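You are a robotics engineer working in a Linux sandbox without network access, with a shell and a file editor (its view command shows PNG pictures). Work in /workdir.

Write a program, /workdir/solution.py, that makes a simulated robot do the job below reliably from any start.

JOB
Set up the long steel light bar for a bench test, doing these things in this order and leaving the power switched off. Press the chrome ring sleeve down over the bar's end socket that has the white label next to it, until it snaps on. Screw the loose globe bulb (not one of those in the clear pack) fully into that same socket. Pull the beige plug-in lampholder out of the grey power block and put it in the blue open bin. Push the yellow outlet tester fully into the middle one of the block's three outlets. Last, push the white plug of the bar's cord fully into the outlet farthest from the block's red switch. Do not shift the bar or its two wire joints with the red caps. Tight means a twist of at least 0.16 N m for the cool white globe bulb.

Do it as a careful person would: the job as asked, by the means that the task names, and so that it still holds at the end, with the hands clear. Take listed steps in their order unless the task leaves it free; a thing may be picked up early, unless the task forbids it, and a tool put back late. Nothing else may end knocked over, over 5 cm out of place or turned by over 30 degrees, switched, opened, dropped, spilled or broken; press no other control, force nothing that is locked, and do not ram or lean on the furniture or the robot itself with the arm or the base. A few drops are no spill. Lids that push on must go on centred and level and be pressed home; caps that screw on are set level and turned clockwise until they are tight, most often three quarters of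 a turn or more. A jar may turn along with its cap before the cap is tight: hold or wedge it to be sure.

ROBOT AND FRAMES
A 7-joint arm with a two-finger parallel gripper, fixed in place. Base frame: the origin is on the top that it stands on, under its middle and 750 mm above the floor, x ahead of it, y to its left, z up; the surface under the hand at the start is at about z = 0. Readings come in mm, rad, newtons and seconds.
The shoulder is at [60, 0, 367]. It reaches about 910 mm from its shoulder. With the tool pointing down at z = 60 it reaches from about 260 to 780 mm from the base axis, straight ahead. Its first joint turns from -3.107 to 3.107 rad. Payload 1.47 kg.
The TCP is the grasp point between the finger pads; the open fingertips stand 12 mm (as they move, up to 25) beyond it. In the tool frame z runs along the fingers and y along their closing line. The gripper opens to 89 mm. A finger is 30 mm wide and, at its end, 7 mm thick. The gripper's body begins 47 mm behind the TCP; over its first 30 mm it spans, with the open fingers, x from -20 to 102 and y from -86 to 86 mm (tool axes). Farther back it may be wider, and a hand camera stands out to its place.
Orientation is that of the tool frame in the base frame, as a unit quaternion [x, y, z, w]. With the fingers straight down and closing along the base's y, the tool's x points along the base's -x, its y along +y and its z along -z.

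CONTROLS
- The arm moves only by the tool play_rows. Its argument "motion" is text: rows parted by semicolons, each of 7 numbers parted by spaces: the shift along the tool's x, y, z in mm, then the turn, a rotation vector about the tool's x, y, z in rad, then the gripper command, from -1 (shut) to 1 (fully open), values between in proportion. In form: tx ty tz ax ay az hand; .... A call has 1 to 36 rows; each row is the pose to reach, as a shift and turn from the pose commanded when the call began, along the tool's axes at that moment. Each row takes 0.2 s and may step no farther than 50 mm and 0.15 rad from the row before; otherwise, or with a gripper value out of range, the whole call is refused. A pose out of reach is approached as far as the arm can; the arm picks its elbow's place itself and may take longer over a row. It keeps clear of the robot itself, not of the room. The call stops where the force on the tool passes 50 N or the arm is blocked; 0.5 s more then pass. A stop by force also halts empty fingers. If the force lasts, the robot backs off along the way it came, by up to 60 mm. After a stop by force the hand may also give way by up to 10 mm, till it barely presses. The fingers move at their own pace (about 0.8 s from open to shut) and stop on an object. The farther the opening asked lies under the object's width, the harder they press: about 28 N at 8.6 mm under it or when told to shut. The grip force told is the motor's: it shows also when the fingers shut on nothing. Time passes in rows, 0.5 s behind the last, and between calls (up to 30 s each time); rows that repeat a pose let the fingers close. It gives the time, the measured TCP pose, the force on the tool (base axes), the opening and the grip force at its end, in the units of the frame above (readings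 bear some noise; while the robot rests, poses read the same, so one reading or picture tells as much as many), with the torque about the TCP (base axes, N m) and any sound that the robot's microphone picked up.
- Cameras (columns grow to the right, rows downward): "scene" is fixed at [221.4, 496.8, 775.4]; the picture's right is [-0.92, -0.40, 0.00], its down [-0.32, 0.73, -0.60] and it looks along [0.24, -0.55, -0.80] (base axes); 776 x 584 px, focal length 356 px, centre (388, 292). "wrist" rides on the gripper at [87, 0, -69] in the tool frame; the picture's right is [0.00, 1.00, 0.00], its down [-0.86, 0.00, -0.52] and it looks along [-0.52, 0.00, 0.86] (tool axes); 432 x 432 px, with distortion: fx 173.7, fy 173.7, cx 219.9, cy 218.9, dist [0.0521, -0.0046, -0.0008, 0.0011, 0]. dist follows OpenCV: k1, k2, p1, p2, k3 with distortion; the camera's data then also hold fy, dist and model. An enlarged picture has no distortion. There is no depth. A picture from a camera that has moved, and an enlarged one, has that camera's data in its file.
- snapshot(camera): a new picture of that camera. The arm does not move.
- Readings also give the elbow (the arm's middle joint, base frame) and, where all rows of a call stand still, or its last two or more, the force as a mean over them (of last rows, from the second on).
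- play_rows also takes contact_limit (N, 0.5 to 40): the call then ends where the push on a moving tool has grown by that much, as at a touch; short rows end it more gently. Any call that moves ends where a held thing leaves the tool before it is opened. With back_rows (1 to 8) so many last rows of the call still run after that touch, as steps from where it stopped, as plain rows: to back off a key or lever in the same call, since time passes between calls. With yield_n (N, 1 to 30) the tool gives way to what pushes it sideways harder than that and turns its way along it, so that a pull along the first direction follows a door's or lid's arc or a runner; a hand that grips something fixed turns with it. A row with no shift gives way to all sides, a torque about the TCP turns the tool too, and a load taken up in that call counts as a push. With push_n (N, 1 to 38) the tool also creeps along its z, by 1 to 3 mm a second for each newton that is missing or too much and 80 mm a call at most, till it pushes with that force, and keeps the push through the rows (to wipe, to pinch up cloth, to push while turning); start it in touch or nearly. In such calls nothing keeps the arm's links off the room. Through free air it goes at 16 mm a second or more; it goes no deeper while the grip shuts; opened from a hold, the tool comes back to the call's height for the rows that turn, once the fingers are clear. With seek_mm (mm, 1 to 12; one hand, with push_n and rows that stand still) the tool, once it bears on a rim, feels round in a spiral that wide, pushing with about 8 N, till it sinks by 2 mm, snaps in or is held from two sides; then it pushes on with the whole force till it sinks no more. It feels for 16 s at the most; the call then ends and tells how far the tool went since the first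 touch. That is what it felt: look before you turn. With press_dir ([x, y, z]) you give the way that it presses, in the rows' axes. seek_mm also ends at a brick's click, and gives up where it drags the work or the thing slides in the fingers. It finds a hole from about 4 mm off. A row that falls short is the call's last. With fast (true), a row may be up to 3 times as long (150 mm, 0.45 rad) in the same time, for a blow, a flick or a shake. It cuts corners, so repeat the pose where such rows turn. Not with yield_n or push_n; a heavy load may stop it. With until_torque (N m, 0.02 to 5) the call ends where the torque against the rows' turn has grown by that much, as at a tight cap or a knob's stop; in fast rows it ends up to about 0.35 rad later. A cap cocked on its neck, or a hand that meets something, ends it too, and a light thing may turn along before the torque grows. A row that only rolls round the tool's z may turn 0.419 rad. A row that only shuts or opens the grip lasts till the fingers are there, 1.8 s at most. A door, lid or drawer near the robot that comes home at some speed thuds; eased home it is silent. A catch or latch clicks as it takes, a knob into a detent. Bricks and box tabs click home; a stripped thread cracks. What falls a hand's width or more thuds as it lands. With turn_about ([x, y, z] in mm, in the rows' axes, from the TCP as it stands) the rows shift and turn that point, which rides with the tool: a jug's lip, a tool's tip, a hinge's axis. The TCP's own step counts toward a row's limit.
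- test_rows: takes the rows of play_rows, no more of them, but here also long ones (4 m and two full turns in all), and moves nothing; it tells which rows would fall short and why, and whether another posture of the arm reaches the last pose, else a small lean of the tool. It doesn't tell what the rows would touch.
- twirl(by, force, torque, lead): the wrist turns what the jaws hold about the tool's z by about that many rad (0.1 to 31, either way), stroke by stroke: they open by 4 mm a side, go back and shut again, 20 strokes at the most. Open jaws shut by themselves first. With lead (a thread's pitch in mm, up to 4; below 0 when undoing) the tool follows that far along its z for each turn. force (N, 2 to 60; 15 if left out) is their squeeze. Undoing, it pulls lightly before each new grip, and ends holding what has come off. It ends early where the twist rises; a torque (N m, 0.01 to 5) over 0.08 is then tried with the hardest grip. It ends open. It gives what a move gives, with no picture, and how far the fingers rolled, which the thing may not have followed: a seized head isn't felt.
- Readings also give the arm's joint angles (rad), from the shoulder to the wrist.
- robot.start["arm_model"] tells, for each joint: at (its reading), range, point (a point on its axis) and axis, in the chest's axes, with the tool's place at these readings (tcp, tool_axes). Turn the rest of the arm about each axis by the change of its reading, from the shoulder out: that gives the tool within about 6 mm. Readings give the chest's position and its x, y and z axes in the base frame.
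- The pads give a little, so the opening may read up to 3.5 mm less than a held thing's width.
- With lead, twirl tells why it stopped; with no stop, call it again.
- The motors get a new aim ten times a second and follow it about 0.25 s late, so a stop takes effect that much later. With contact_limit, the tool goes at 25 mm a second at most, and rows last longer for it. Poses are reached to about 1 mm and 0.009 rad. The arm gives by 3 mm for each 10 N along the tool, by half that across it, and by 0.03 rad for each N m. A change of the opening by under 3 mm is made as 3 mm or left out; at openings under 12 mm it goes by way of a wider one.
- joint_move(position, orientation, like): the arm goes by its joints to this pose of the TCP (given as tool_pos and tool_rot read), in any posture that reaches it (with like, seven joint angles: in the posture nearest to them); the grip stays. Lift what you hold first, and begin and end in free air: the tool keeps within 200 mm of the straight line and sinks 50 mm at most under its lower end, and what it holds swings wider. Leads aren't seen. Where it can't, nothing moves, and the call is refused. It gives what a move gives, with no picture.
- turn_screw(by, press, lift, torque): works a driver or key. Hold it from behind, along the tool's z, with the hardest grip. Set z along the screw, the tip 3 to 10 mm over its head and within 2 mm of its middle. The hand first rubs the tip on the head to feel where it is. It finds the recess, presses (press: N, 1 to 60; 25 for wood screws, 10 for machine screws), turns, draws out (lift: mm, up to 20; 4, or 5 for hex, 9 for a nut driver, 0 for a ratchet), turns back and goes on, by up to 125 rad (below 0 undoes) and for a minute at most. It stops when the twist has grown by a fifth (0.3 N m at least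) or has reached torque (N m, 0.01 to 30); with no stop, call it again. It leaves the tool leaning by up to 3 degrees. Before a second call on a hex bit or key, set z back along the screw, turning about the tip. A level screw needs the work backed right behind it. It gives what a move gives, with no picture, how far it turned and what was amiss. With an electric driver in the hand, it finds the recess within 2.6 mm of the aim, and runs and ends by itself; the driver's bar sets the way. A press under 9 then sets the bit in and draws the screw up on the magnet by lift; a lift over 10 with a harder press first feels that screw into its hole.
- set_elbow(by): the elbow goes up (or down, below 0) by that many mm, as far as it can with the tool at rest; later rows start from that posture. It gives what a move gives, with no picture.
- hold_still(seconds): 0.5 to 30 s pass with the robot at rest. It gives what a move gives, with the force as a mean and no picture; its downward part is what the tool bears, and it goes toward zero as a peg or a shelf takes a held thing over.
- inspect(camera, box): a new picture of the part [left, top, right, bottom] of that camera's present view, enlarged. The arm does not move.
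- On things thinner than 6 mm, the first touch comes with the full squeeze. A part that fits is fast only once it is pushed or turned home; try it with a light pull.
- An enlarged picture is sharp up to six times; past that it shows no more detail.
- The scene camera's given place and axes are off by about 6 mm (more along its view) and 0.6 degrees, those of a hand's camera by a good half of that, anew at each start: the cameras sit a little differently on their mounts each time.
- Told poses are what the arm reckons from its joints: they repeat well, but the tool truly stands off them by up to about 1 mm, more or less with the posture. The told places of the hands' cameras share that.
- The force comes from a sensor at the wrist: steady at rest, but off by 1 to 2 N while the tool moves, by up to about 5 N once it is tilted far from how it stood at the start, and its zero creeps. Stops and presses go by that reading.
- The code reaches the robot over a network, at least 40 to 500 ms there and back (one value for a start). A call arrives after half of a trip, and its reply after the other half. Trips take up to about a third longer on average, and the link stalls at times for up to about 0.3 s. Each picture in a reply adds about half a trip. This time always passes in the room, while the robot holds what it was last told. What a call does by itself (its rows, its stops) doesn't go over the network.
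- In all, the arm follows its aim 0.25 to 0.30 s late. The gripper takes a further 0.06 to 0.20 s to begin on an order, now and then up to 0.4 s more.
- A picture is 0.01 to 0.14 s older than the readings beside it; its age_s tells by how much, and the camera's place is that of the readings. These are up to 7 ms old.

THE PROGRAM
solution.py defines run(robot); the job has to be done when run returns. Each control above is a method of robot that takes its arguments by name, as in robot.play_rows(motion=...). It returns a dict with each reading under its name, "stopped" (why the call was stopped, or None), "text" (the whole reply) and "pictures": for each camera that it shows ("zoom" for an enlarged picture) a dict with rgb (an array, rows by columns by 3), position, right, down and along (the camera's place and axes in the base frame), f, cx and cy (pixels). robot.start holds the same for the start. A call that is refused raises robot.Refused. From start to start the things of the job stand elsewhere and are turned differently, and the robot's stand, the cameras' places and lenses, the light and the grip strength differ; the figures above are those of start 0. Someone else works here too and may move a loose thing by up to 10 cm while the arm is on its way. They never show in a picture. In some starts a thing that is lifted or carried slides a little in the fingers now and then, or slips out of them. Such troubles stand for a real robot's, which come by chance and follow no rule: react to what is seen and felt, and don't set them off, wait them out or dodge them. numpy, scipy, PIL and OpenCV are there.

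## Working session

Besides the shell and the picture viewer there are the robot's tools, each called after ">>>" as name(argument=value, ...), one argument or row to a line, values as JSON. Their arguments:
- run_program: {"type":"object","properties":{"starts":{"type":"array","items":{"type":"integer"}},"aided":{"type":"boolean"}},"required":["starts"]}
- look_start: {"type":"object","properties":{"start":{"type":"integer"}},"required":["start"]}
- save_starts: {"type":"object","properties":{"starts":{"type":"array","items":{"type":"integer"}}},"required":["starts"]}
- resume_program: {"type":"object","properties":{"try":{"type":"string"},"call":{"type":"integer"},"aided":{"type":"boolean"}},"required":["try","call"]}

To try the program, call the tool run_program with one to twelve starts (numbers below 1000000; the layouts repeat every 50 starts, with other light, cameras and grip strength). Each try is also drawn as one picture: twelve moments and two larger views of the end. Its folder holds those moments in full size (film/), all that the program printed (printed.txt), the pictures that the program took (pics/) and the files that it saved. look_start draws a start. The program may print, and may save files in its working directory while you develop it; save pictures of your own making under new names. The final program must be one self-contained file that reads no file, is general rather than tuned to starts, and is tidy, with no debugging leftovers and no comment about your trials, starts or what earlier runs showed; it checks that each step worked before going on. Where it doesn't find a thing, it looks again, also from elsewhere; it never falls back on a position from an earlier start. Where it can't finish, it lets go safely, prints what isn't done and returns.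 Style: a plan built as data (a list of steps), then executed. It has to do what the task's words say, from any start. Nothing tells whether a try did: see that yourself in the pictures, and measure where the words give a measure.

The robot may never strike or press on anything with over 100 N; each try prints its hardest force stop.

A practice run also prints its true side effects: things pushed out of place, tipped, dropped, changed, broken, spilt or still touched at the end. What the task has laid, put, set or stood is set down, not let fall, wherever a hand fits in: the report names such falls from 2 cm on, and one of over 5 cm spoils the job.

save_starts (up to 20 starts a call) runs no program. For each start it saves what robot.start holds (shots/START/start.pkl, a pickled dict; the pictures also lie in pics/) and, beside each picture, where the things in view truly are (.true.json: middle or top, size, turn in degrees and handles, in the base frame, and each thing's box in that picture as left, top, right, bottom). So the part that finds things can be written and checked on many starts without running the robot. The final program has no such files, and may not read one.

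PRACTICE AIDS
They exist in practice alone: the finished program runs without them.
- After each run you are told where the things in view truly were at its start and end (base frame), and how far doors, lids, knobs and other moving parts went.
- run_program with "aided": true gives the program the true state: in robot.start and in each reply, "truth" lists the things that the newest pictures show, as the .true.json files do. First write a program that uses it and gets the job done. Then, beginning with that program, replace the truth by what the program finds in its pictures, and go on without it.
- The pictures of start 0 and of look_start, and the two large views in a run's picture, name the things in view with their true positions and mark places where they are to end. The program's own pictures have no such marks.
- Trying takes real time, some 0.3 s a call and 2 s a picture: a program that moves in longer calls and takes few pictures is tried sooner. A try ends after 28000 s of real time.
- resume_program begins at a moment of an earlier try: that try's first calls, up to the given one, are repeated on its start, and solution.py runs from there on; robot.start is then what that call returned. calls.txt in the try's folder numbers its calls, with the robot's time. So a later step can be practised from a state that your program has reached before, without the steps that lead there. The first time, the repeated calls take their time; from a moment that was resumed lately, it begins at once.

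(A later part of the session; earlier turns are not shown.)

```bash
cd /workdir && sed -n 305,410p src/6_job.py; for r in 404 417; do echo == $r; sed -n '/STEP 8/,/STEP 9/p' runs/098_start$r/log.txt | grep -nE 'start_in_outlet|press_home|PRINT|is_caught' | cut -c1-210 | tail -62; done | head -90
```

```text
    # The tester and the plug

    def plug_in(self, insert):
        seat = self.block @ insert.seat
        if not self.stands_in(insert.thing, seat):
            if not self.load:
                self.make_ready(insert)
            self.carry([(0, seat.raised(insert.prongs - 6))], skip=["block", TESTER.name],
                       lead=self.block.R @ insert.lead)
            self.start_in_outlet(insert)
        self.press_home(insert)

    def make_ready(self, insert):
        """Takes and lays down a thing till it can be lifted in the hold from which it goes in."""
        thing = insert.thing
        for _ in range(9):
            rest = rest_of(thing, self.find(thing, self.floor([150, 250, 0])))
            try:
                goal = self.take_up(insert, rest)
            except Moved as trouble:
                print(f"Looking again: {trouble}.")
                continue
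            self.lift(PLUG_LIFT if thing is PLUG else HOVER)
            if goal is None:
                return
            self.lay(goal, insert.turns[goal][0])
        raise Trouble(f"the {thing.name} could not be taken in the right hold")

    def take_up(self, insert, rest):
        """Takes a thing in the most useful hold that is within reach; gives the rest to lay it in next."""
        thing, (holds, goal, moving) = insert.thing, insert.turns[rest]
        choices = [(holds, goal, []), (moving, rest, [])]
        if thing is TESTER:
            choices += [(tight_holds(self.places[thing.name], axis), rest, ["pen"]) for axis in (1, 2, 0)]
        for holds, goal, skip in choices:
            if holds:
                with suppress(OutOfReach):
                    self.pick(thing, holds, skip=skip)
                    return goal
        raise OutOfReach(f"the {thing.name} is out of the fingers' reach")

    def start_in_outlet(self, insert):
        """Puts the held thing's prongs into an outlet, far enough for it to stand there."""
        arm, seat = self.arm, self.block @ insert.seat
        self.line_up(seat, insert.prongs + 6)
        arm.listen()
        for shift in OUTLET_TRIES:
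            aim = seat.moved(self.block.R[:, :2] @ shift)
            self.slide_over(aim)
            height = self.touch_down(aim, force=3, beyond=0)
            if height > insert.prongs - 4:
                touched = arm.pose.p[2]
                arm.play(np.zeros((3, 6)), push_n=10, seek_mm=4, press_dir=(-UP @ arm.pose.R).tolist())
                height += arm.pose.p[2] - touched
            if height <= insert.prongs - 4:
                arm.press(13)
                arm.add_load(-0.9)
                if self.is_caught():
                    return self.let_go()
            arm.line(self.tool_for(aim).raised(insert.prongs + 6), stride=6)
            self.check_hold()
            self.follow_slide()
        raise BadHold(f"the {self.load.name} did not find the slots")

    def is_caught(self):
        """Whether the held thing's prongs are in the slots, which then hold it from both sides."""
        places = []
        for shift in 2.5, -5, 2.5:
            self.arm.nudge(shift * self.block.R[:, 1])
            places.append(self.arm.pose.p)
        return norm(places[1] - places[0]) < 2

    def press_home(self, insert):
        """Presses with the fingertips on the back of a thing that stands in an outlet till it snaps in."""
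        arm, seat = self.arm, self.block @ insert.seat
        if not arm.heard("snap"):
            back = seat([-insert.back, 0, 0])
            clearance = self.places[insert.thing.name].p[2] - seat.p[2] + 4
            options = []
            for azimuth, tilt in grid(range(0, 360, 90), (0, 8, -8, 16, -16, 24, -24)):
                tool = Pose(back, pointing_down(self.block.yaw + azimuth, tilt)).backed(tip_length(0))
                if insert.opening == 0:
                    tool = tool.moved(15 * np.sign(tool.R[2, 0]) * tool.R[:, 0] * (tilt != 0))
                if insert.opening == 0 or azimuth % 180:
                    play = tool.moved(-15 * level(azimuth_of(tool.p)))
                    options.append((abs(tilt) / 16, [[tool.raised(70), tool, play]], tool))
            arm.grip(insert.opening)
            tool = arm.approach(options, insert.opening, [insert.thing.name])
            arm.settle(tool.raised(70))
            arm.line(tool.raised(clearance), stride=10, touch=4)
            arm.grip(0)
            if arm.line(tool.raised(-3), stride=2, touch=3):
                arm.press(37)
                if not arm.heard("snap") and not arm.reply["stopped"]:
                    arm.add_load(0.6)
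                arm.add_load(-1)
            else:
                self.forget(insert.thing)
            arm.grip(insert.opening)
            arm.line(tool.raised(70), stride=15)
        if not arm.heard("snap"):
            raise Trouble(f"the {insert.thing.name} did not snap in")
        self.note(insert.thing, seat)
        arm.listen()

    # The cord
== 404
155:#284 joint plug_in>press_home>approach>travel t438 [230.9 154.5 191.6] F [0.4 0.  0. ] M [0.0, 0.05, -0.01] w 0.0 q [0.62, -0.42, -0.02, 2.85, 0.19, 0.96, 0.48] 
156:#285 play_ plug_in>press_home>line t441 [230.7 154.1 131.4] F [ 0.5 -0.2  0.4] M [0.04, 0.04, -0.01] w 0.0 q [0.64, -0.19, -0.01, 2.9, 0.25, 0.68, 0.42] 
157:#286 play_ plug_in>press_home>grip t442 [230.8 154.1 131.6] F [ 0.5 -0.1  0.3] M [0.02, 0.05, -0.01] w 0.0 q [0.64, -0.2, -0.01, 2.9, 0.25, 0.68, 0.42] 
158:#287 play_ plug_in>press_home>line t443 [230.9 154.7 128.1] F [0.4 0.2 0.7] M [0.03, 0.04, -0.01] w 0.0 q [0.64, -0.18, -0.01, 2.89, 0.26, 0.67, 0.41] ["stopped in row 4: the force on the tool changed by as
159:#288 play_ plug_in>press_home>press>nudge t444 [231.  154.6 127.9] F [-0.2 -0.4  2.9] M [0.01, 0.05, -0.01] w 0.0 q [0.64, -0.18, -0.01, 2.89, 0.26, 0.66, 0.41] 
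160:#289 play_ plug_in>press_home>press>nudge t445 [232.3 155.2 128. ] F [0.6 0.  7.7] M [0.03, 0.0, -0.01] w 0.0 q [0.64, -0.18, -0.01, 2.9, 0.26, 0.66, 0.41] 
161:#290 play_ plug_in>press_home>press>nudge t446 [232.4 155.5 127.8] F [ 1.7 -0.2 10.1] M [0.02, -0.06, -0.01] w 0.0 q [0.64, -0.18, -0.01, 2.9, 0.26, 0.65, 0.41] 
162:#291 play_ plug_in>press_home>press>nudge t446 [232.4 155.  127.7] F [ 1.5 -0.1 12.6] M [0.07, -0.01, 0.0] w 0.0 q [0.64, -0.18, -0.01, 2.9, 0.26, 0.65, 0.41] 
163:#292 play_ plug_in>press_home>press>nudge t447 [233.8 154.9 127.2] F [ 1.6 -0.1 16.9] M [0.02, -0.08, 0.01] w 0.0 q [0.64, -0.18, -0.01, 2.9, 0.26, 0.65, 0.4] 
164:#293 play_ plug_in>press_home>press>nudge t448 [233.7 155.1 126.9] F [ 2.2 -0.4 20.5] M [0.02, -0.11, -0.01] w 0.0 q [0.64, -0.18, -0.01, 2.9, 0.26, 0.64, 0.4] 
165:#294 play_ plug_in>press_home>press>nudge t449 [234.  155.  126.6] F [ 1.6 -0.2 22.5] M [0.03, -0.16, 0.0] w 0.0 q [0.64, -0.18, -0.01, 2.9, 0.26, 0.64, 0.4] 
166:#295 play_ plug_in>press_home>press>nudge t449 [234.1 154.5 126.3] F [ 2.1 -0.4 25.2] M [0.08, -0.19, -0.01] w 0.0 q [0.64, -0.18, -0.01, 2.9, 0.27, 0.64, 0.4] 
167:#296 play_ plug_in>press_home>press>nudge t450 [234.4 153.9 125.9] F [ 1.6  1.3 28. ] M [0.12, -0.22, 0.01] w 0.0 q [0.64, -0.18, -0.02, 2.91, 0.27, 0.63, 0.39] 
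168:#297 play_ plug_in>press_home>press>nudge t451 [234.4 154.  125.8] F [ 1.  -0.8 31.9] M [0.04, -0.21, -0.01] w 0.0 q [0.64, -0.18, -0.01, 2.91, 0.26, 0.63, 0.4] 
169:#298 play_ plug_in>press_home>press>nudge t452 [234.3 153.9 125.7] F [ 0.2 -0.3 37.6] M [0.03, -0.25, 0.0] w 0.0 q [0.64, -0.18, -0.01, 2.91, 0.27, 0.63, 0.4] 
170:#299 play_ plug_in>press_home>press>nudge t453 [234.3 153.7 125.7] F [-1.4  1.4 40.6] M [0.1, -0.24, 0.01] w 0.0 q [0.64, -0.18, -0.02, 2.91, 0.27, 0.63, 0.39] 
171:#300 play_ plug_in>press_home>add_load>nudge t453 [234.2 153.8 125.5] F [ 0.1 -0.1  3. ] M [0.02, 0.05, 0.0] w 0.0 q [0.64, -0.18, -0.01, 2.92, 0.27, 0.62, 0.39] ['stopped in row 1: the force on the tool pa
172:#301 play_ plug_in>press_home>add_load>nudge t454 [234.2 153.7 125.6] F [0.8 0.3 1. ] M [0.04, 0.06, 0.0] w 0.0 q [0.64, -0.18, -0.01, 2.92, 0.27, 0.62, 0.39] 
173:#302 play_ plug_in>press_home>grip t455 [234.2 153.6 125.7] F [0.7 0.2 0.9] M [0.03, 0.05, 0.0] w 0.0 q [0.64, -0.19, -0.01, 2.92, 0.27, 0.62, 0.39] 
174:#303 play_ plug_in>press_home>line t457 [230.7 153.9 191.3] F [0.8 0.  0.1] M [0.0, 0.1, -0.01] w 0.0 q [0.6, -0.43, 0.0, 2.86, 0.19, 0.95, 0.48] 
175:PRINT While trying to push the tester into the middle outlet: the tester did not snap in.
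181:#308 play_ plug_in>press_home>grip t463 [259.1 172.4 147.1] F [ 0.4 -0.1  0.1] M [0.01, 0.04, 0.0] w 0.0 q [0.69, -0.21, 0.03, 2.84, 0.01, 0.66, -0.01] 
182:#309 joint plug_in>press_home>approach>travel t464 [230.6 154.7 191.6] F [ 0.8 -0.1 -0.1] M [0.02, 0.11, -0.01] w 0.0 q [0.59, -0.42, 0.01, 2.85, 0.21, 0.95, 0.47] 
183:#310 play_ plug_in>press_home>line t467 [230.9 154.2 128. ] F [0.9 0.  0.3] M [0.01, 0.11, 0.0] w 0.0 q [0.61, -0.18, 0.02, 2.89, 0.28, 0.67, 0.39] 
184:#311 play_ plug_in>press_home>grip t468 [230.9 154.2 128.2] F [ 0.7 -0.1  0.3] M [0.03, 0.09, -0.01] w 0.0 q [0.61, -0.18, 0.02, 2.89, 0.28, 0.67, 0.39] 
185:#312 play_ plug_in>press_home>line t470 [231.3 154.2 126.8] F [ 0.7 -0.1  0.6] M [0.01, 0.06, 0.0] w 0.0 q [0.61, -0.17, 0.02, 2.89, 0.28, 0.66, 0.39] ["stopped in row 3: the force on the tool changed by as
186:#313 play_ plug_in>press_home>press>nudge t470 [231.4 154.2 126.6] F [-0.2 -0.5  3.1] M [0.0, 0.06, -0.01] w 0.0 q [0.61, -0.17, 0.02, 2.89, 0.28, 0.66, 0.39] 
187:#314 play_ plug_in>press_home>press>nudge t471 [231.9 154.9 126.5] F [-0.1 -1.4  8.6] M [-0.01, 0.02, -0.02] w 0.0 q [0.61, -0.17, 0.02, 2.89, 0.28, 0.66, 0.39] 
188:#315 play_ plug_in>press_home>press>nudge t472 [232.  154.7 126.4] F [ 0.1  0.3 10.6] M [0.03, 0.0, 0.01] w 0.0 q [0.61, -0.17, 0.02, 2.9, 0.28, 0.65, 0.39] 
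189:#316 play_ plug_in>press_home>press>nudge t473 [232.1 154.5 126.3] F [ 1.   0.8 12.3] M [0.05, -0.03, 0.02] w 0.0 q [0.61, -0.17, 0.02, 2.9, 0.28, 0.65, 0.39] 
190:#317 play_ plug_in>press_home>press>nudge t473 [232.3 155.1 126.1] F [ 1.3 -1.4 18.4] M [0.0, -0.07, -0.02] w 0.0 q [0.61, -0.17, 0.02, 2.9, 0.28, 0.65, 0.4] 
191:#318 play_ plug_in>press_home>press>nudge t474 [232.4 154.7 126. ] F [ 1.7  0.2 20.3] M [0.08, -0.11, -0.01] w 0.0 q [0.61, -0.18, 0.02, 2.9, 0.28, 0.64, 0.39] 
192:#319 play_ plug_in>press_home>press>nudge t475 [232.5 154.9 126. ] F [ 1.  -0.3 23.6] M [0.05, -0.13, 0.0] w 0.0 q [0.61, -0.18, 0.02, 2.9, 0.28, 0.64, 0.39] 
193:#320 play_ plug_in>press_home>press>nudge t476 [233.4 154.6 125.8] F [ 2.4 -0.3 27.6] M [0.03, -0.19, 0.0] w 0.0 q [0.61, -0.18, 0.02, 2.9, 0.28, 0.64, 0.39] 
194:#321 play_ plug_in>press_home>press>nudge t476 [233.3 154.5 125.7] F [ 0.7  1.5 31.2] M [0.1, -0.19, 0.0] w 0.0 q [0.61, -0.18, 0.02, 2.91, 0.28, 0.63, 0.39] 
195:#322 play_ plug_in>press_home>press>nudge t477 [233.2 154.4 125.6] F [ 0.6 -0.2 37.4] M [0.05, -0.19, 0.0] w 0.0 q [0.61, -0.18, 0.02, 2.91, 0.28, 0.63, 0.39] 
196:#323 play_ plug_in>press_home>press>nudge t478 [233.2 154.5 125.6] F [-0.7 -0.6 40.9] M [0.06, -0.22, -0.02] w 0.0 q [0.61, -0.18, 0.02, 2.91, 0.28, 0.63, 0.39] 
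197:#324 play_ plug_in>press_home>add_load>nudge t479 [233.  154.5 125.3] F [ 0.5 -0.1  1. ] M [0.02, 0.07, -0.01] w 0.0 q [0.61, -0.18, 0.02, 2.92, 0.28, 0.62, 0.39] ['stopped in row 1: the force on the tool p
198:#325 play_ plug_in>press_home>add_load>nudge t480 [233.  154.4 125.4] F [ 0.7 -0.2  0. ] M [0.03, 0.09, -0.01] w 0.0 q [0.61, -0.18, 0.02, 2.92, 0.28, 0.62, 0.39] 
199:#326 play_ plug_in>press_home>grip t481 [233.1 154.5 125.5] F [ 0.5 -0.2  0. ] M [0.04, 0.06, -0.01] w 0.0 q [0.61, -0.18, 0.02, 2.92, 0.28, 0.62, 0.39] 
200:#327 play_ plug_in>press_home>line t482 [230.7 154.3 191.4] F [0.8 0.2 0.1] M [-0.02, 0.09, 0.0] w 0.0 q [0.57, -0.42, 0.03, 2.85, 0.21, 0.95, 0.47] 
201:PRINT While trying to push the tester into the middle outlet: the tester did not snap in.
207:#332 play_ plug_in>press_home>grip t488 [258.9 171.7 147.8] F [ 0.8 -0.2  0. ] M [0.03, 0.1, -0.02] w 0.0 q [0.66, -0.21, 0.06, 2.84, 0.02, 0.66, -0.01] 
208:#333 joint plug_in>press_home>approach>travel t490 [230.7 154.5 191. ] F [ 0.7  0.1 -0.1] M [-0.02, 0.09, 0.01] w 0.0 q [0.61, -0.42, -0.01, 2.85, 0.2, 0.95, 0.47] 
209:#334 play_ plug_in>press_home>line t493 [230.8 154.3 126.8] F [ 0.7 -0.1  0.1] M [0.02, 0.08, -0.01] w 0.0 q [0.63, -0.17, -0.0, 2.89, 0.26, 0.67, 0.41] 
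210:#335 play_ plug_in>press_home>grip t494 [230.9 154.3 127. ] F [0.6 0.  0.1] M [0.0, 0.07, 0.0] w 0.0 q [0.63, -0.17, -0.0, 2.89, 0.26, 0.67, 0.41] 
211:#336 play_ plug_in>press_home>line t495 [231.1 154.7 125.8] F [0.7 0.3 0.5] M [0.01, 0.07, 0.0] w 0.0 q [0.63, -0.16, -0.0, 2.89, 0.26, 0.66, 0.4] ["stopped in row 3: the force on the tool changed by as muc
212:#337 play_ plug_in>press_home>press>nudge t496 [231.2 154.8 125.6] F [0.  0.2 2.8] M [-0.02, 0.07, 0.01] w 0.0 q [0.63, -0.16, -0.0, 2.89, 0.26, 0.66, 0.4] 
213:#338 play_ plug_in>press_home>press>nudge t496 [232.  155.4 125.1] F [0.2 0.7 7.7] M [0.0, 0.02, 0.0] w 0.0 q [0.63, -0.16, -0.0, 2.89, 0.27, 0.65, 0.4] 
214:#339 play_ plug_in>press_home>press>nudge t497 [232.2 155.9 125. ] F [ 0.7 -0.5 10.6] M [-0.02, -0.02, -0.01] w 0.0 q [0.63, -0.16, 0.0, 2.89, 0.27, 0.65, 0.41] 
215:#340 play_ plug_in>press_home>press>nudge t498 [232.3 155.3 124.9] F [ 1.2  1.  12.4] M [0.0, -0.06, 0.02] w 0.0 q [0.63, -0.17, -0.0, 2.9, 0.27, 0.64, 0.39] 
216:#341 play_ plug_in>press_home>press>nudge t499 [232.4 155.4 124.7] F [ 1.4  0.1 17.8] M [0.0, -0.07, -0.01] w 0.0 q [0.63, -0.17, -0.0, 2.9, 0.28, 0.64, 0.4] 
217:#342 play_ plug_in>press_home>press>nudge t500 [232.3 155.  124.7] F [ 2.   0.4 19.5] M [-0.02, -0.15, 0.0] w 0.0 q [0.63, -0.17, -0.0, 2.9, 0.28, 0.64, 0.39] 
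218:#343 play_ plug_in>press_home>press>nudge t500 [232.5 154.5 123.6] F [ 1.5  0.6 21.1] M [-0.01, -0.13, 0.0] w 0.0 q [0.64, -0.17, -0.0, 2.9, 0.28, 0.63, 0.39] 
219:#344 play_ plug_in>press_home>press>nudge t501 [232.  155.3 122.5] F [ 1.4  1.3 22.9] M [0.01, -0.14, 0.0] w 0.0 q [0.64, -0.16, -0.0, 2.91, 0.28, 0.62, 0.39] ['heard: snap']
220:#345 play_ plug_in>press_home>press>nudge t502 [231.9 155.3 122.5] F [ 0.6  2.3 26.1] M [0.03, -0.19, 0.01] w 0.0 q [0.64, -0.16, -0.0, 2.91, 0.28, 0.62, 0.39] 
221:#346 play_ plug_in>press_home>press>nudge t503 [231.5 155.4 122.3] F [ 0.9  0.8 29.1] M [0.01, -0.21, 0.0] w 0.0 q [0.64, -0.16, 0.0, 2.91, 0.28, 0.62, 0.39] 
222:#347 play_ plug_in>press_home>press>nudge t504 [231.4 155.3 122.1] F [-0.7 -0.7 36.1] M [-0.02, -0.21, 0.0] w 0.0 q [0.64, -0.16, 0.0, 2.91, 0.28, 0.61, 0.39] 
223:#348 play_ plug_in>press_home>press>nudge t504 [230.6 155.5 122. ] F [-1.   0.8 38.1] M [0.01, -0.2, 0.0] w 0.0 q [0.64, -0.17, 0.0, 2.92, 0.29, 0.61, 0.39] 
224:#349 play_ plug_in>press_home>add_load>nudge t505 [230.  155.3 122.6] F [-0.4 -0.6  3.1] M [0.01, 0.08, -0.01] w 0.0 q [0.63, -0.15, 0.0, 2.89, 0.28, 0.65, 0.39] 
225:#350 play_ plug_in>press_home>grip t506 [230.  155.4 122.6] F [-0.2 -0.5  3.1] M [0.01, 0.09, -0.01] w 0.0 q [0.63, -0.15, 0.0, 2.89, 0.28, 0.65, 0.39] 
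226:#351 play_ plug_in>press_home>line t508 [230.7 154.1 192. ] F [0.6 0.4 0. ] M [-0.05, 0.07, 0.02] w 0.0 q [0.59, -0.42, 0.01, 2.85, 0.2, 0.95, 0.47] 
== 417
130:#285 play_ plug_in>press_home>line t513 [229.1 155.5 131.8] F [-0.2  0.2  0. ] M [-0.02, -0.03, 0.01] w 0.0 q [0.64, -0.2, -0.0, 2.9, 0.26, 0.69, 0.41] 
131:#286 play_ plug_in>press_home>grip t514 [229.1 155.4 132. ] F [-0.2  0.2  0. ] M [-0.03, -0.04, 0.01] w 0.0 q [0.64, -0.2, -0.0, 2.9, 0.26, 0.69, 0.41] 
132:#287 play_ plug_in>press_home>line t516 [229.6 156.4 128.3] F [-0.2  0.   0.5] M [0.0, -0.04, 0.0] w 0.0 q [0.64, -0.18, -0.0, 2.89, 0.27, 0.67, 0.41] ["stopped in row 4: the force on the tool changed by as
133:#288 play_ plug_in>press_home>press>nudge t517 [229.8 156.4 128.2] F [-0.7 -0.5  3. ] M [0.0, -0.03, 0.0] w 0.0 q [0.64, -0.18, -0.0, 2.89, 0.27, 0.67, 0.41] 
134:#289 play_ plug_in>press_home>press>nudge t518 [230.2 156.8 128. ] F [-0.3 -0.6  7.5] M [-0.07, -0.15, 0.0] w 0.0 q [0.64, -0.18, -0.0, 2.9, 0.27, 0.66, 0.41] 
135:#290 play_ plug_in>press_home>press>nudge t519 [230.4 156.4 127.8] F [-0.3  0.5 10.4] M [-0.05, -0.16, 0.02] w 0.0 q [0.64, -0.18, -0.0, 2.9, 0.27, 0.66, 0.4] 
136:#291 play_ plug_in>press_home>press>nudge t520 [230.6 156.8 127.7] F [ 0.1 -0.4 12.5] M [-0.02, -0.21, 0.0] w 0.0 q [0.64, -0.18, -0.0, 2.9, 0.27, 0.65, 0.41] 
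137:#292 play_ plug_in>press_home>press>nudge t521 [231.1 156.7 127.3] F [ 0.5  0.  15. ] M [-0.03, -0.19, 0.01] w 0.0 q [0.64, -0.18, -0.0, 2.9, 0.27, 0.65, 0.4] 
138:#293 play_ plug_in>press_home>press>nudge t522 [231.5 157.5 126.8] F [ 0.8  0.  19.4] M [-0.07, -0.32, 0.01] w 0.0 q [0.64, -0.18, 0.0, 2.9, 0.27, 0.64, 0.4] 
139:#294 play_ plug_in>press_home>press>nudge t523 [231.6 157.3 126.5] F [ 0.6 -0.1 22.6] M [-0.04, -0.32, 0.01] w 0.0 q [0.64, -0.18, 0.0, 2.9, 0.27, 0.64, 0.4] 
140:#295 play_ plug_in>press_home>press>nudge t524 [232.1 156.5 126.2] F [ 1.   0.  24.9] M [-0.05, -0.32, 0.01] w 0.0 q [0.64, -0.18, -0.0, 2.9, 0.27, 0.64, 0.4] 
141:#296 play_ plug_in>press_home>press>nudge t525 [232.4 156.7 125.8] F [ 1.  -0.3 27.3] M [-0.06, -0.37, 0.01] w 0.0 q [0.64, -0.18, -0.0, 2.91, 0.27, 0.63, 0.4] 
142:#297 play_ plug_in>press_home>press>nudge t526 [232.7 156.2 125.7] F [ 0.5 -0.4 31.2] M [-0.07, -0.38, 0.03] w 0.0 q [0.64, -0.18, -0.0, 2.91, 0.27, 0.63, 0.4] 
143:#298 play_ plug_in>press_home>press>nudge t527 [232.7 156.2 125.6] F [-0.3 -0.7 37.3] M [-0.05, -0.42, 0.0] w 0.0 q [0.64, -0.18, 0.0, 2.91, 0.27, 0.62, 0.4] 
144:#299 play_ plug_in>press_home>press>nudge t528 [232.6 156.1 125.6] F [-0.9  0.7 39.9] M [-0.02, -0.42, 0.0] w 0.0 q [0.64, -0.18, -0.0, 2.91, 0.28, 0.62, 0.4] 
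145:#300 play_ plug_in>press_home>add_load>nudge t529 [232.8 156.1 125.8] F [-0.5 -0.2  2.6] M [-0.03, -0.05, 0.01] w 0.0 q [0.64, -0.18, 0.0, 2.92, 0.28, 0.62, 0.4] ['stopped in row 1: the force on the tool pa
146:#301 play_ plug_in>press_home>add_load>nudge t530 [232.8 156.2 125.8] F [-0.5  0.   2.8] M [-0.03, -0.08, 0.01] w 0.0 q [0.64, -0.18, 0.0, 2.92, 0.28, 0.62, 0.4] 
147:#302 play_ plug_in>press_home>grip t532 [232.9 156.2 125.8] F [-0.3 -0.2  2.7] M [0.0, -0.06, 0.0] w 0.0 q [0.64, -0.18, 0.0, 2.92, 0.28, 0.62, 0.4] 
148:#303 play_ plug_in>press_home>line t534 [228.5 156.3 191.1] F [-0.1  0.1 -0.5] M [-0.02, -0.01, 0.0] w 0.0 q [0.6, -0.43, 0.01, 2.86, 0.2, 0.95, 0.48] 
149:PRINT While trying to push the tester into the middle outlet: the tester did not snap in.
155:#308 play_ plug_in>press_home>grip t541 [255.2 173.7 147.4] F [-0.3  0.   0.1] M [-0.01, -0.06, 0.02] w 0.0 q [0.69, -0.21, 0.04, 2.84, 0.01, 0.66, -0.0] 
156:#309 joint plug_in>press_home>approach>travel t542 [229.4 155.6 191.1] F [-0.3  0.2  0.3] M [-0.02, -0.07, 0.01] w 0.0 q [0.62, -0.42, -0.01, 2.85, 0.19, 0.95, 0.49] 
157:#310 play_ plug_in>press_home>line t546 [229.  155.7 126.6] F [-0.5  0.   0.2] M [-0.01, -0.09, 0.0] w 0.0 q [0.65, -0.18, -0.01, 2.9, 0.27, 0.66, 0.41] 
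158:#311 play_ plug_in>press_home>grip t547 [229.  155.7 126.7] F [-0.5  0.   0.3] M [0.0, -0.09, 0.01] w 0.0 q [0.65, -0.18, -0.01, 2.9, 0.26, 0.66, 0.41] 
159:#312 play_ plug_in>press_home>line t548 [229.4 155.9 126.2] F [-0.5  0.1  1. ] M [-0.01, -0.09, 0.01] w 0.0 q [0.65, -0.17, -0.01, 2.9, 0.27, 0.66, 0.41] ["stopped in row 2: the force on the tool changed by
160:#313 play_ plug_in>press_home>press>nudge t549 [229.5 155.8 126.2] F [-1.2 -0.3  3.2] M [-0.02, -0.1, 0.0] w 0.0 q [0.65, -0.17, -0.01, 2.9, 0.27, 0.66, 0.41] 
```

```bash
cd /workdir && sed -n '/STEP 16/,/STEP 17/p' runs/098_start402/log.txt | cut -c1-170 | head -30
```

```text
STEP 16 ease the slack cord back after call 502
#503 play_ ease_cord>_cs2>cap_shifts>cap_corners>views_of>look_at>grip t744 [238.7 204.5 168.2] F [-0.7 -0.7 -0.1] M [0.11, -0.09, -0.01] w 60.5 q [0.82, -0.37, 0.04, 2.9
#504 joint e_cord>_cs2>cap_shifts>cap_corners>views_of>look_at>go>approach>travel t747 [290.2 399.9 211.2] F [-0.5 -1.5  0.2] M [0.21, -0.08, -0.01] w 60.5 q [0.87, 0.04,
#505 joint e_cord>_cs2>cap_shifts>cap_corners>views_of>look_at>go>approach>travel t748 [269.3 598.9 213. ] F [-0.4 -0.9 -0.1] M [0.13, -0.03, -0.01] w 60.5 q [1.21, 0.47,
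#506 joint e_cord>_cs2>cap_shifts>cap_corners>views_of>look_at>go>approach>travel t750 [173.4 759.7 183.4] F [-0.6 -1.1  0.5] M [0.1, -0.07, -0.04] w 60.5 q [1.41, 0.89, 
#507 pic 68 ease_cord>_cs2>cap_shifts>cap_corners>views_of>zoom
   CAPS black [1, -1] white [2, 11]
NOTE caps seen [ 2.7 10.3 -1.3 -3.4]
#508 joint ease_cord>strands>look_at>go>approach>travel t752 [ 93.4 716.5 179.2] F [-0.2 -0.9  0.1] M [0.1, -0.03, -0.01] w 60.5 q [1.5, 0.73, 0.02, 1.66, -0.06, 0.21, 0.
#509 joint ease_cord>strands>look_at>go>approach>travel t753 [ 26.3 652.8 174.9] F [-0.2 -1.  -0.3] M [0.15, -0.01, -0.03] w 60.5 q [1.62, 0.57, 0.0, 1.97, -0.0, 0.06, 0.
#510 pic 69 ease_cord>strands>zoom
   CAPS black [1, -1] white [2, 11]
   SEE CORD 0.08 [ 91.9 623.5  -0. ] yaw 15 up [0.0, 0.0, 1.0] 
   SEE CORD 0.32 [ 89.7 648.4  -0. ] yaw 77 up [0.0, 0.0, 1.0] 
   SEE CORD 0.52 [ 58.9 670.2  -0. ] yaw 62 up [0.0, 0.0, 1.0] 
   SEE CORD 0.50 [ 18.5 691.   -0. ] yaw 68 up [0.0, 0.0, 1.0] 
   SEE CORD 0.42 [-26.4 711.3  -0. ] yaw 56 up [0.0, 0.0, 1.0] 
   SEE CORD 0.39 [-46.8 734.2  -0. ] yaw 15 up [0.0, 0.0, 1.0] 
   SEE CORD 0.41 [-50.1 759.   -0. ] yaw -15 up [0.0, 0.0, 1.0] 
#511 joint ease_cord>approach>travel t755 [ 12.9 690.2 136.5] F [-0.7 -1.1  0.3] M [0.15, -0.09, -0.05] w 60.5 q [1.57, 0.78, 0.06, 1.6, 0.1, 0.4, -0.55] 
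#512 joint ease_cord>approach>travel t756 [-20.  706.6 108.4] F [-0.7 -1.  -0.1] M [0.14, -0.09, -0.05] w 60.5 q [1.56, 0.99, 0.1, 1.25, 0.25, 0.73, -1.12] 
#513 play_ ease_cord>carry_cord>grip t758 [-19.9 706.5 108.2] F [ 0. -1.  0.] M [0.16, 0.01, -0.04] w 36.4 q [1.56, 1.0, 0.1, 1.24, 0.25, 0.74, -1.12] 
#514 play_ ease_cord>carry_cord>line t759 [-19.9 707.3  42.5] F [ 0.  -1.   0.2] M [0.13, -0.02, -0.04] w 36.4 q [1.55, 1.14, 0.12, 1.19, 0.24, 0.65, -1.14] 
#515 play_ ease_cord>carry_cord>line t762 [-20.  707.   28.1] F [-0.4 -1.   0.9] M [0.1, -0.06, -0.04] w 36.4 q [1.55, 1.17, 0.13, 1.17, 0.23, 0.64, -1.14] ["stopped in r
#516 play_ ease_cord>carry_cord>nudge t762 [-20.  707.   28.9] F [-0.6 -1.   0. ] M [0.14, -0.08, -0.05] w 36.4 q [1.55, 1.17, 0.13, 1.17, 0.23, 0.64, -1.14] 
#517 play_ ease_cord>carry_cord>grip t764 [-20.  707.   28.9] F [-0.7 -1.   0.2] M [0.13, -0.1, -0.05] w 4.4 q [1.55, 1.17, 0.13, 1.17, 0.23, 0.64, -1.14] 
#518 play_ ease_cord>carry_cord>line t765 [-20.2 707.   49. ] F [-0.4 -1.3  0. ] M [0.18, -0.06, -0.07] w 4.4 q [1.55, 1.12, 0.13, 1.2, 0.23, 0.65, -1.13] 
#519 play_ ease_cord>carry_cord>line t766 [ -2.8 690.   37.5] F [-0.4 -0.9  0.4] M [0.14, -0.06, -0.02] w 4.4 q [1.61, 1.13, 0.03, 1.17, 0.15, 0.76, -1.03] 
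#520 play_ ease_cord>carry_cord>line t767 [ -3.  690.6  30.4] F [-0.6 -0.4  0.3] M [0.05, -0.09, -0.02] w 4.4 q [1.61, 1.15, 0.03, 1.16, 0.15, 0.75, -1.03] 
#521 play_ ease_cord>carry_cord>grip t768 [ -3.6 690.3  29.3] F [-0.4 -1.   0.2] M [0.15, -0.06, -0.03] w 36.4 q [1.61, 1.15, 0.03, 1.16, 0.15, 0.75, -1.03] 
```

```bash
cd /workdir && for d in runs/0[6-9]*; do n=$(grep -c 'PRINT.*did not snap in' $d/log.txt 2>/dev/null); [ "${n:-0}" -gt 0 ] && echo "$d $n $(grep -c 'PRINT.*tester did not snap in' $d/log.txt) $(grep PRINT $d/log.txt | tail -1 | cut -c1-60)"; done; ls -d runs/0[6-9]* | wc -l; grep -n "def press" -A28 src/2_arm.py; sed -n '/STEP 8/,/STEP 9/p' runs/098_start417/log.txt | grep -E 'press_home|PRINT' | cut -c1-130 | tail -36
```

```text
runs/073_start26 2 2 PRINT The job is done.
runs/074_start18 1 0 PRINT Not done: push the plug into the outlet farthest from 
runs/082_start217 8 8 PRINT Not done: push the tester into the middle outlet; note
runs/082_start222 5 5 PRINT The job is done.
runs/085_start222 1 1 PRINT The job is done.
runs/095_start312 1 1 PRINT The job is done.
runs/095_start319 1 1 PRINT The job is done.
runs/095_start326 1 1 PRINT The job is done.
runs/097_start367 1 1 PRINT The job is done.
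runs/098_start404 2 2 PRINT The job is done.
runs/098_start417 2 2 PRINT The job is done.
141
362:    def press(self, most):
363-        """Pushes straight down, ever harder, till the force is `most`.
364-
365-        The arm bends aside under the load, so its aim is led the other way. It also
366-        gives way to any push from the side, which would wedge a plug in its outlet.
367-        """
368-        idle = self.force
369-        for _ in range(60):
370-            load, bend = self.force - idle, self.aim.p - self.pose.p
371-            step = np.clip((most - load[2]) / 4, 1.0, 1.5)
372-            aside = 0.4 * load + step * bend / max(-bend[2], 3)
373-            if load[2] >= most or self.nudge(np.r_[np.clip(aside[:2], -2, 2), -step]):
374-                return
375-
376-    def add_load(self, share):
377-        """Changes the present push by a share of itself."""
378-        self.nudge(share * (self.aim.p - self.pose.p))
379-
380-    def listen(self):
381-        self.sounds = ""
382-
383-    def heard(self, sound):
384-        """Whether this sound has come since the last listen()."""
385-        return sound in self.sounds
#314 play_ plug_in>press_home>press>nudge t550 [230.4 156.4 125.8] F [ 0.  -0.6  7.5] M [-0.09, -0.15, 0.0] w 0.0 q [0.65, -0.17, 
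#315 play_ plug_in>press_home>press>nudge t551 [230.6 156.6 125.7] F [-0.9  0.1 10.8] M [-0.04, -0.18, 0.0] w 0.0 q [0.65, -0.17, 
#316 play_ plug_in>press_home>press>nudge t552 [230.9 156.6 125.4] F [ 1.3  1.  11.8] M [-0.02, -0.23, 0.02] w 0.0 q [0.65, -0.17,
#317 play_ plug_in>press_home>press>nudge t554 [230.9 156.6 125.3] F [-0.5 -0.1 18.9] M [-0.04, -0.2, 0.0] w 0.0 q [0.65, -0.17, -
#318 play_ plug_in>press_home>press>nudge t554 [230.9 156.6 125.3] F [-1.3  1.1 21.4] M [0.0, -0.22, 0.0] w 0.0 q [0.65, -0.17, -0
#319 play_ plug_in>press_home>press>nudge t556 [230.8 156.7 125.2] F [-0.5 -1.1 24.1] M [-0.05, -0.29, 0.0] w 0.0 q [0.65, -0.18, 
#320 play_ plug_in>press_home>press>nudge t557 [230.7 156.6 125.1] F [-1.7  1.2 29.5] M [0.0, -0.31, 0.0] w 0.0 q [0.65, -0.18, -0
#321 play_ plug_in>press_home>press>nudge t558 [230.7 156.8 125. ] F [-0.7 -0.9 32.7] M [-0.07, -0.37, 0.01] w 0.0 q [0.65, -0.18,
#322 play_ plug_in>press_home>press>nudge t559 [230.6 156.6 124.9] F [-0.8  1.4 34.5] M [0.0, -0.4, 0.0] w 0.0 q [0.65, -0.18, -0.
#323 play_ plug_in>press_home>press>nudge t560 [230.5 156.8 125. ] F [-0.1  0.1 37.1] M [-0.04, -0.45, 0.01] w 0.0 q [0.65, -0.18,
#324 play_ plug_in>press_home>press>nudge t561 [230.4 157.1 124.8] F [-1.3 -0.5 41.1] M [-0.05, -0.45, 0.0] w 0.0 q [0.65, -0.18, 
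#325 play_ plug_in>press_home>add_load>nudge t562 [229.2 156.8 123.5] F [-0.9  0.   1.5] M [-0.03, -0.06, 0.0] w 0.0 q [0.65, -0.1
#326 play_ plug_in>press_home>add_load>nudge t563 [230.1 157.4 124.5] F [-0.2  0.2  0.2] M [-0.03, -0.05, 0.01] w 0.0 q [0.65, -0.
#327 play_ plug_in>press_home>grip t564 [230.1 157.4 124.5] F [-0.2  0.4  0. ] M [-0.05, -0.05, 0.01] w 0.0 q [0.65, -0.18, 0.0, 2
#328 play_ plug_in>press_home>line t566 [229.8 156.1 191.7] F [-0.1  0.   0.3] M [0.0, -0.04, 0.0] w 0.0 q [0.61, -0.43, 0.0, 2.85
PRINT While trying to push the tester into the middle outlet: the tester did not snap in.
#333 play_ plug_in>press_home>grip t573 [255.5 172.9 147.6] F [-0.4  0.1  0.2] M [-0.02, -0.06, 0.02] w 0.0 q [0.69, -0.22, 0.04, 
#334 joint plug_in>press_home>approach>travel t575 [229.2 156.6 191.6] F [-0.3  0.3  0. ] M [-0.03, -0.06, 0.01] w 0.0 q [0.59, -0
#335 play_ plug_in>press_home>line t578 [228.9 155.7 126.1] F [-0.5 -0.2  0.8] M [0.04, -0.13, -0.01] w 0.0 q [0.61, -0.17, 0.03, 
#336 play_ plug_in>press_home>grip t579 [229.  155.7 125.8] F [-0.4 -0.2  0.4] M [0.03, -0.1, -0.01] w 0.0 q [0.61, -0.17, 0.03, 2
#337 play_ plug_in>press_home>line t581 [229.4 155.8 123.7] F [-0.7  0.3  0.9] M [-0.02, -0.09, 0.01] w 0.0 q [0.61, -0.16, 0.03, 
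#338 play_ plug_in>press_home>press>nudge t582 [229.5 156.  123.5] F [-1.1  0.   3.3] M [-0.04, -0.07, 0.01] w 0.0 q [0.61, -0.16,
#339 play_ plug_in>press_home>press>nudge t583 [229.9 156.5 123.4] F [ 0.3 -0.7  7.9] M [-0.03, -0.12, -0.01] w 0.0 q [0.62, -0.16
#340 play_ plug_in>press_home>press>nudge t584 [230.9 156.5 123. ] F [-1.3  0.2 10.7] M [-0.01, -0.15, 0.0] w 0.0 q [0.61, -0.16, 
#341 play_ plug_in>press_home>press>nudge t585 [231.3 156.3 122.8] F [-1.   0.5 12.9] M [-0.02, -0.22, 0.01] w 0.0 q [0.61, -0.16,
#342 play_ plug_in>press_home>press>nudge t586 [231.4 156.4 122.7] F [-0.3  0.3 15.5] M [-0.01, -0.25, 0.01] w 0.0 q [0.61, -0.16,
#343 play_ plug_in>press_home>press>nudge t587 [231.3 155.8 122.3] F [ 0.8  0.5 19.8] M [-0.02, -0.3, 0.02] w 0.0 q [0.62, -0.16, 
#344 play_ plug_in>press_home>press>nudge t588 [231.3 156.1 122. ] F [ 0.   1.1 23.3] M [0.01, -0.3, 0.01] w 0.0 q [0.62, -0.16, 0
#345 play_ plug_in>press_home>press>nudge t589 [231.2 156.  122. ] F [-0.7  1.8 26.3] M [0.02, -0.3, 0.02] w 0.0 q [0.62, -0.16, 0
#346 play_ plug_in>press_home>press>nudge t590 [231.2 156.  121.9] F [-3.   1.1 33.2] M [0.01, -0.3, 0.0] w 0.0 q [0.62, -0.16, 0.
#347 play_ plug_in>press_home>press>nudge t591 [229.8 156.3 121.5] F [-1.9 -0.3 34.9] M [-0.07, -0.35, 0.0] w 0.0 q [0.62, -0.17, 
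#348 play_ plug_in>press_home>press>nudge t592 [229.2 156.3 121.7] F [-2.2  0.3 35.9] M [-0.07, -0.33, 0.02] w 0.0 q [0.62, -0.17,
#349 play_ plug_in>press_home>press>nudge t593 [228.8 156.1 121.6] F [-2.4  1.4 38.1] M [0.0, -0.3, 0.03] w 0.0 q [0.62, -0.17, 0.
#350 play_ plug_in>press_home>add_load>nudge t594 [228.7 156.3 122.3] F [-1.   0.6  2.6] M [0.01, 0.01, 0.01] w 0.0 q [0.61, -0.16
#351 play_ plug_in>press_home>grip t595 [228.8 156.2 122.3] F [-1.1  0.9  2.5] M [0.0, -0.01, 0.02] w 0.0 q [0.61, -0.15, 0.03, 2.
#352 play_ plug_in>press_home>line t597 [229.1 156.5 191.6] F [-0.3  0.3  0. ] M [-0.03, -0.06, 0.01] w 0.0 q [0.58, -0.42, 0.03, 
```

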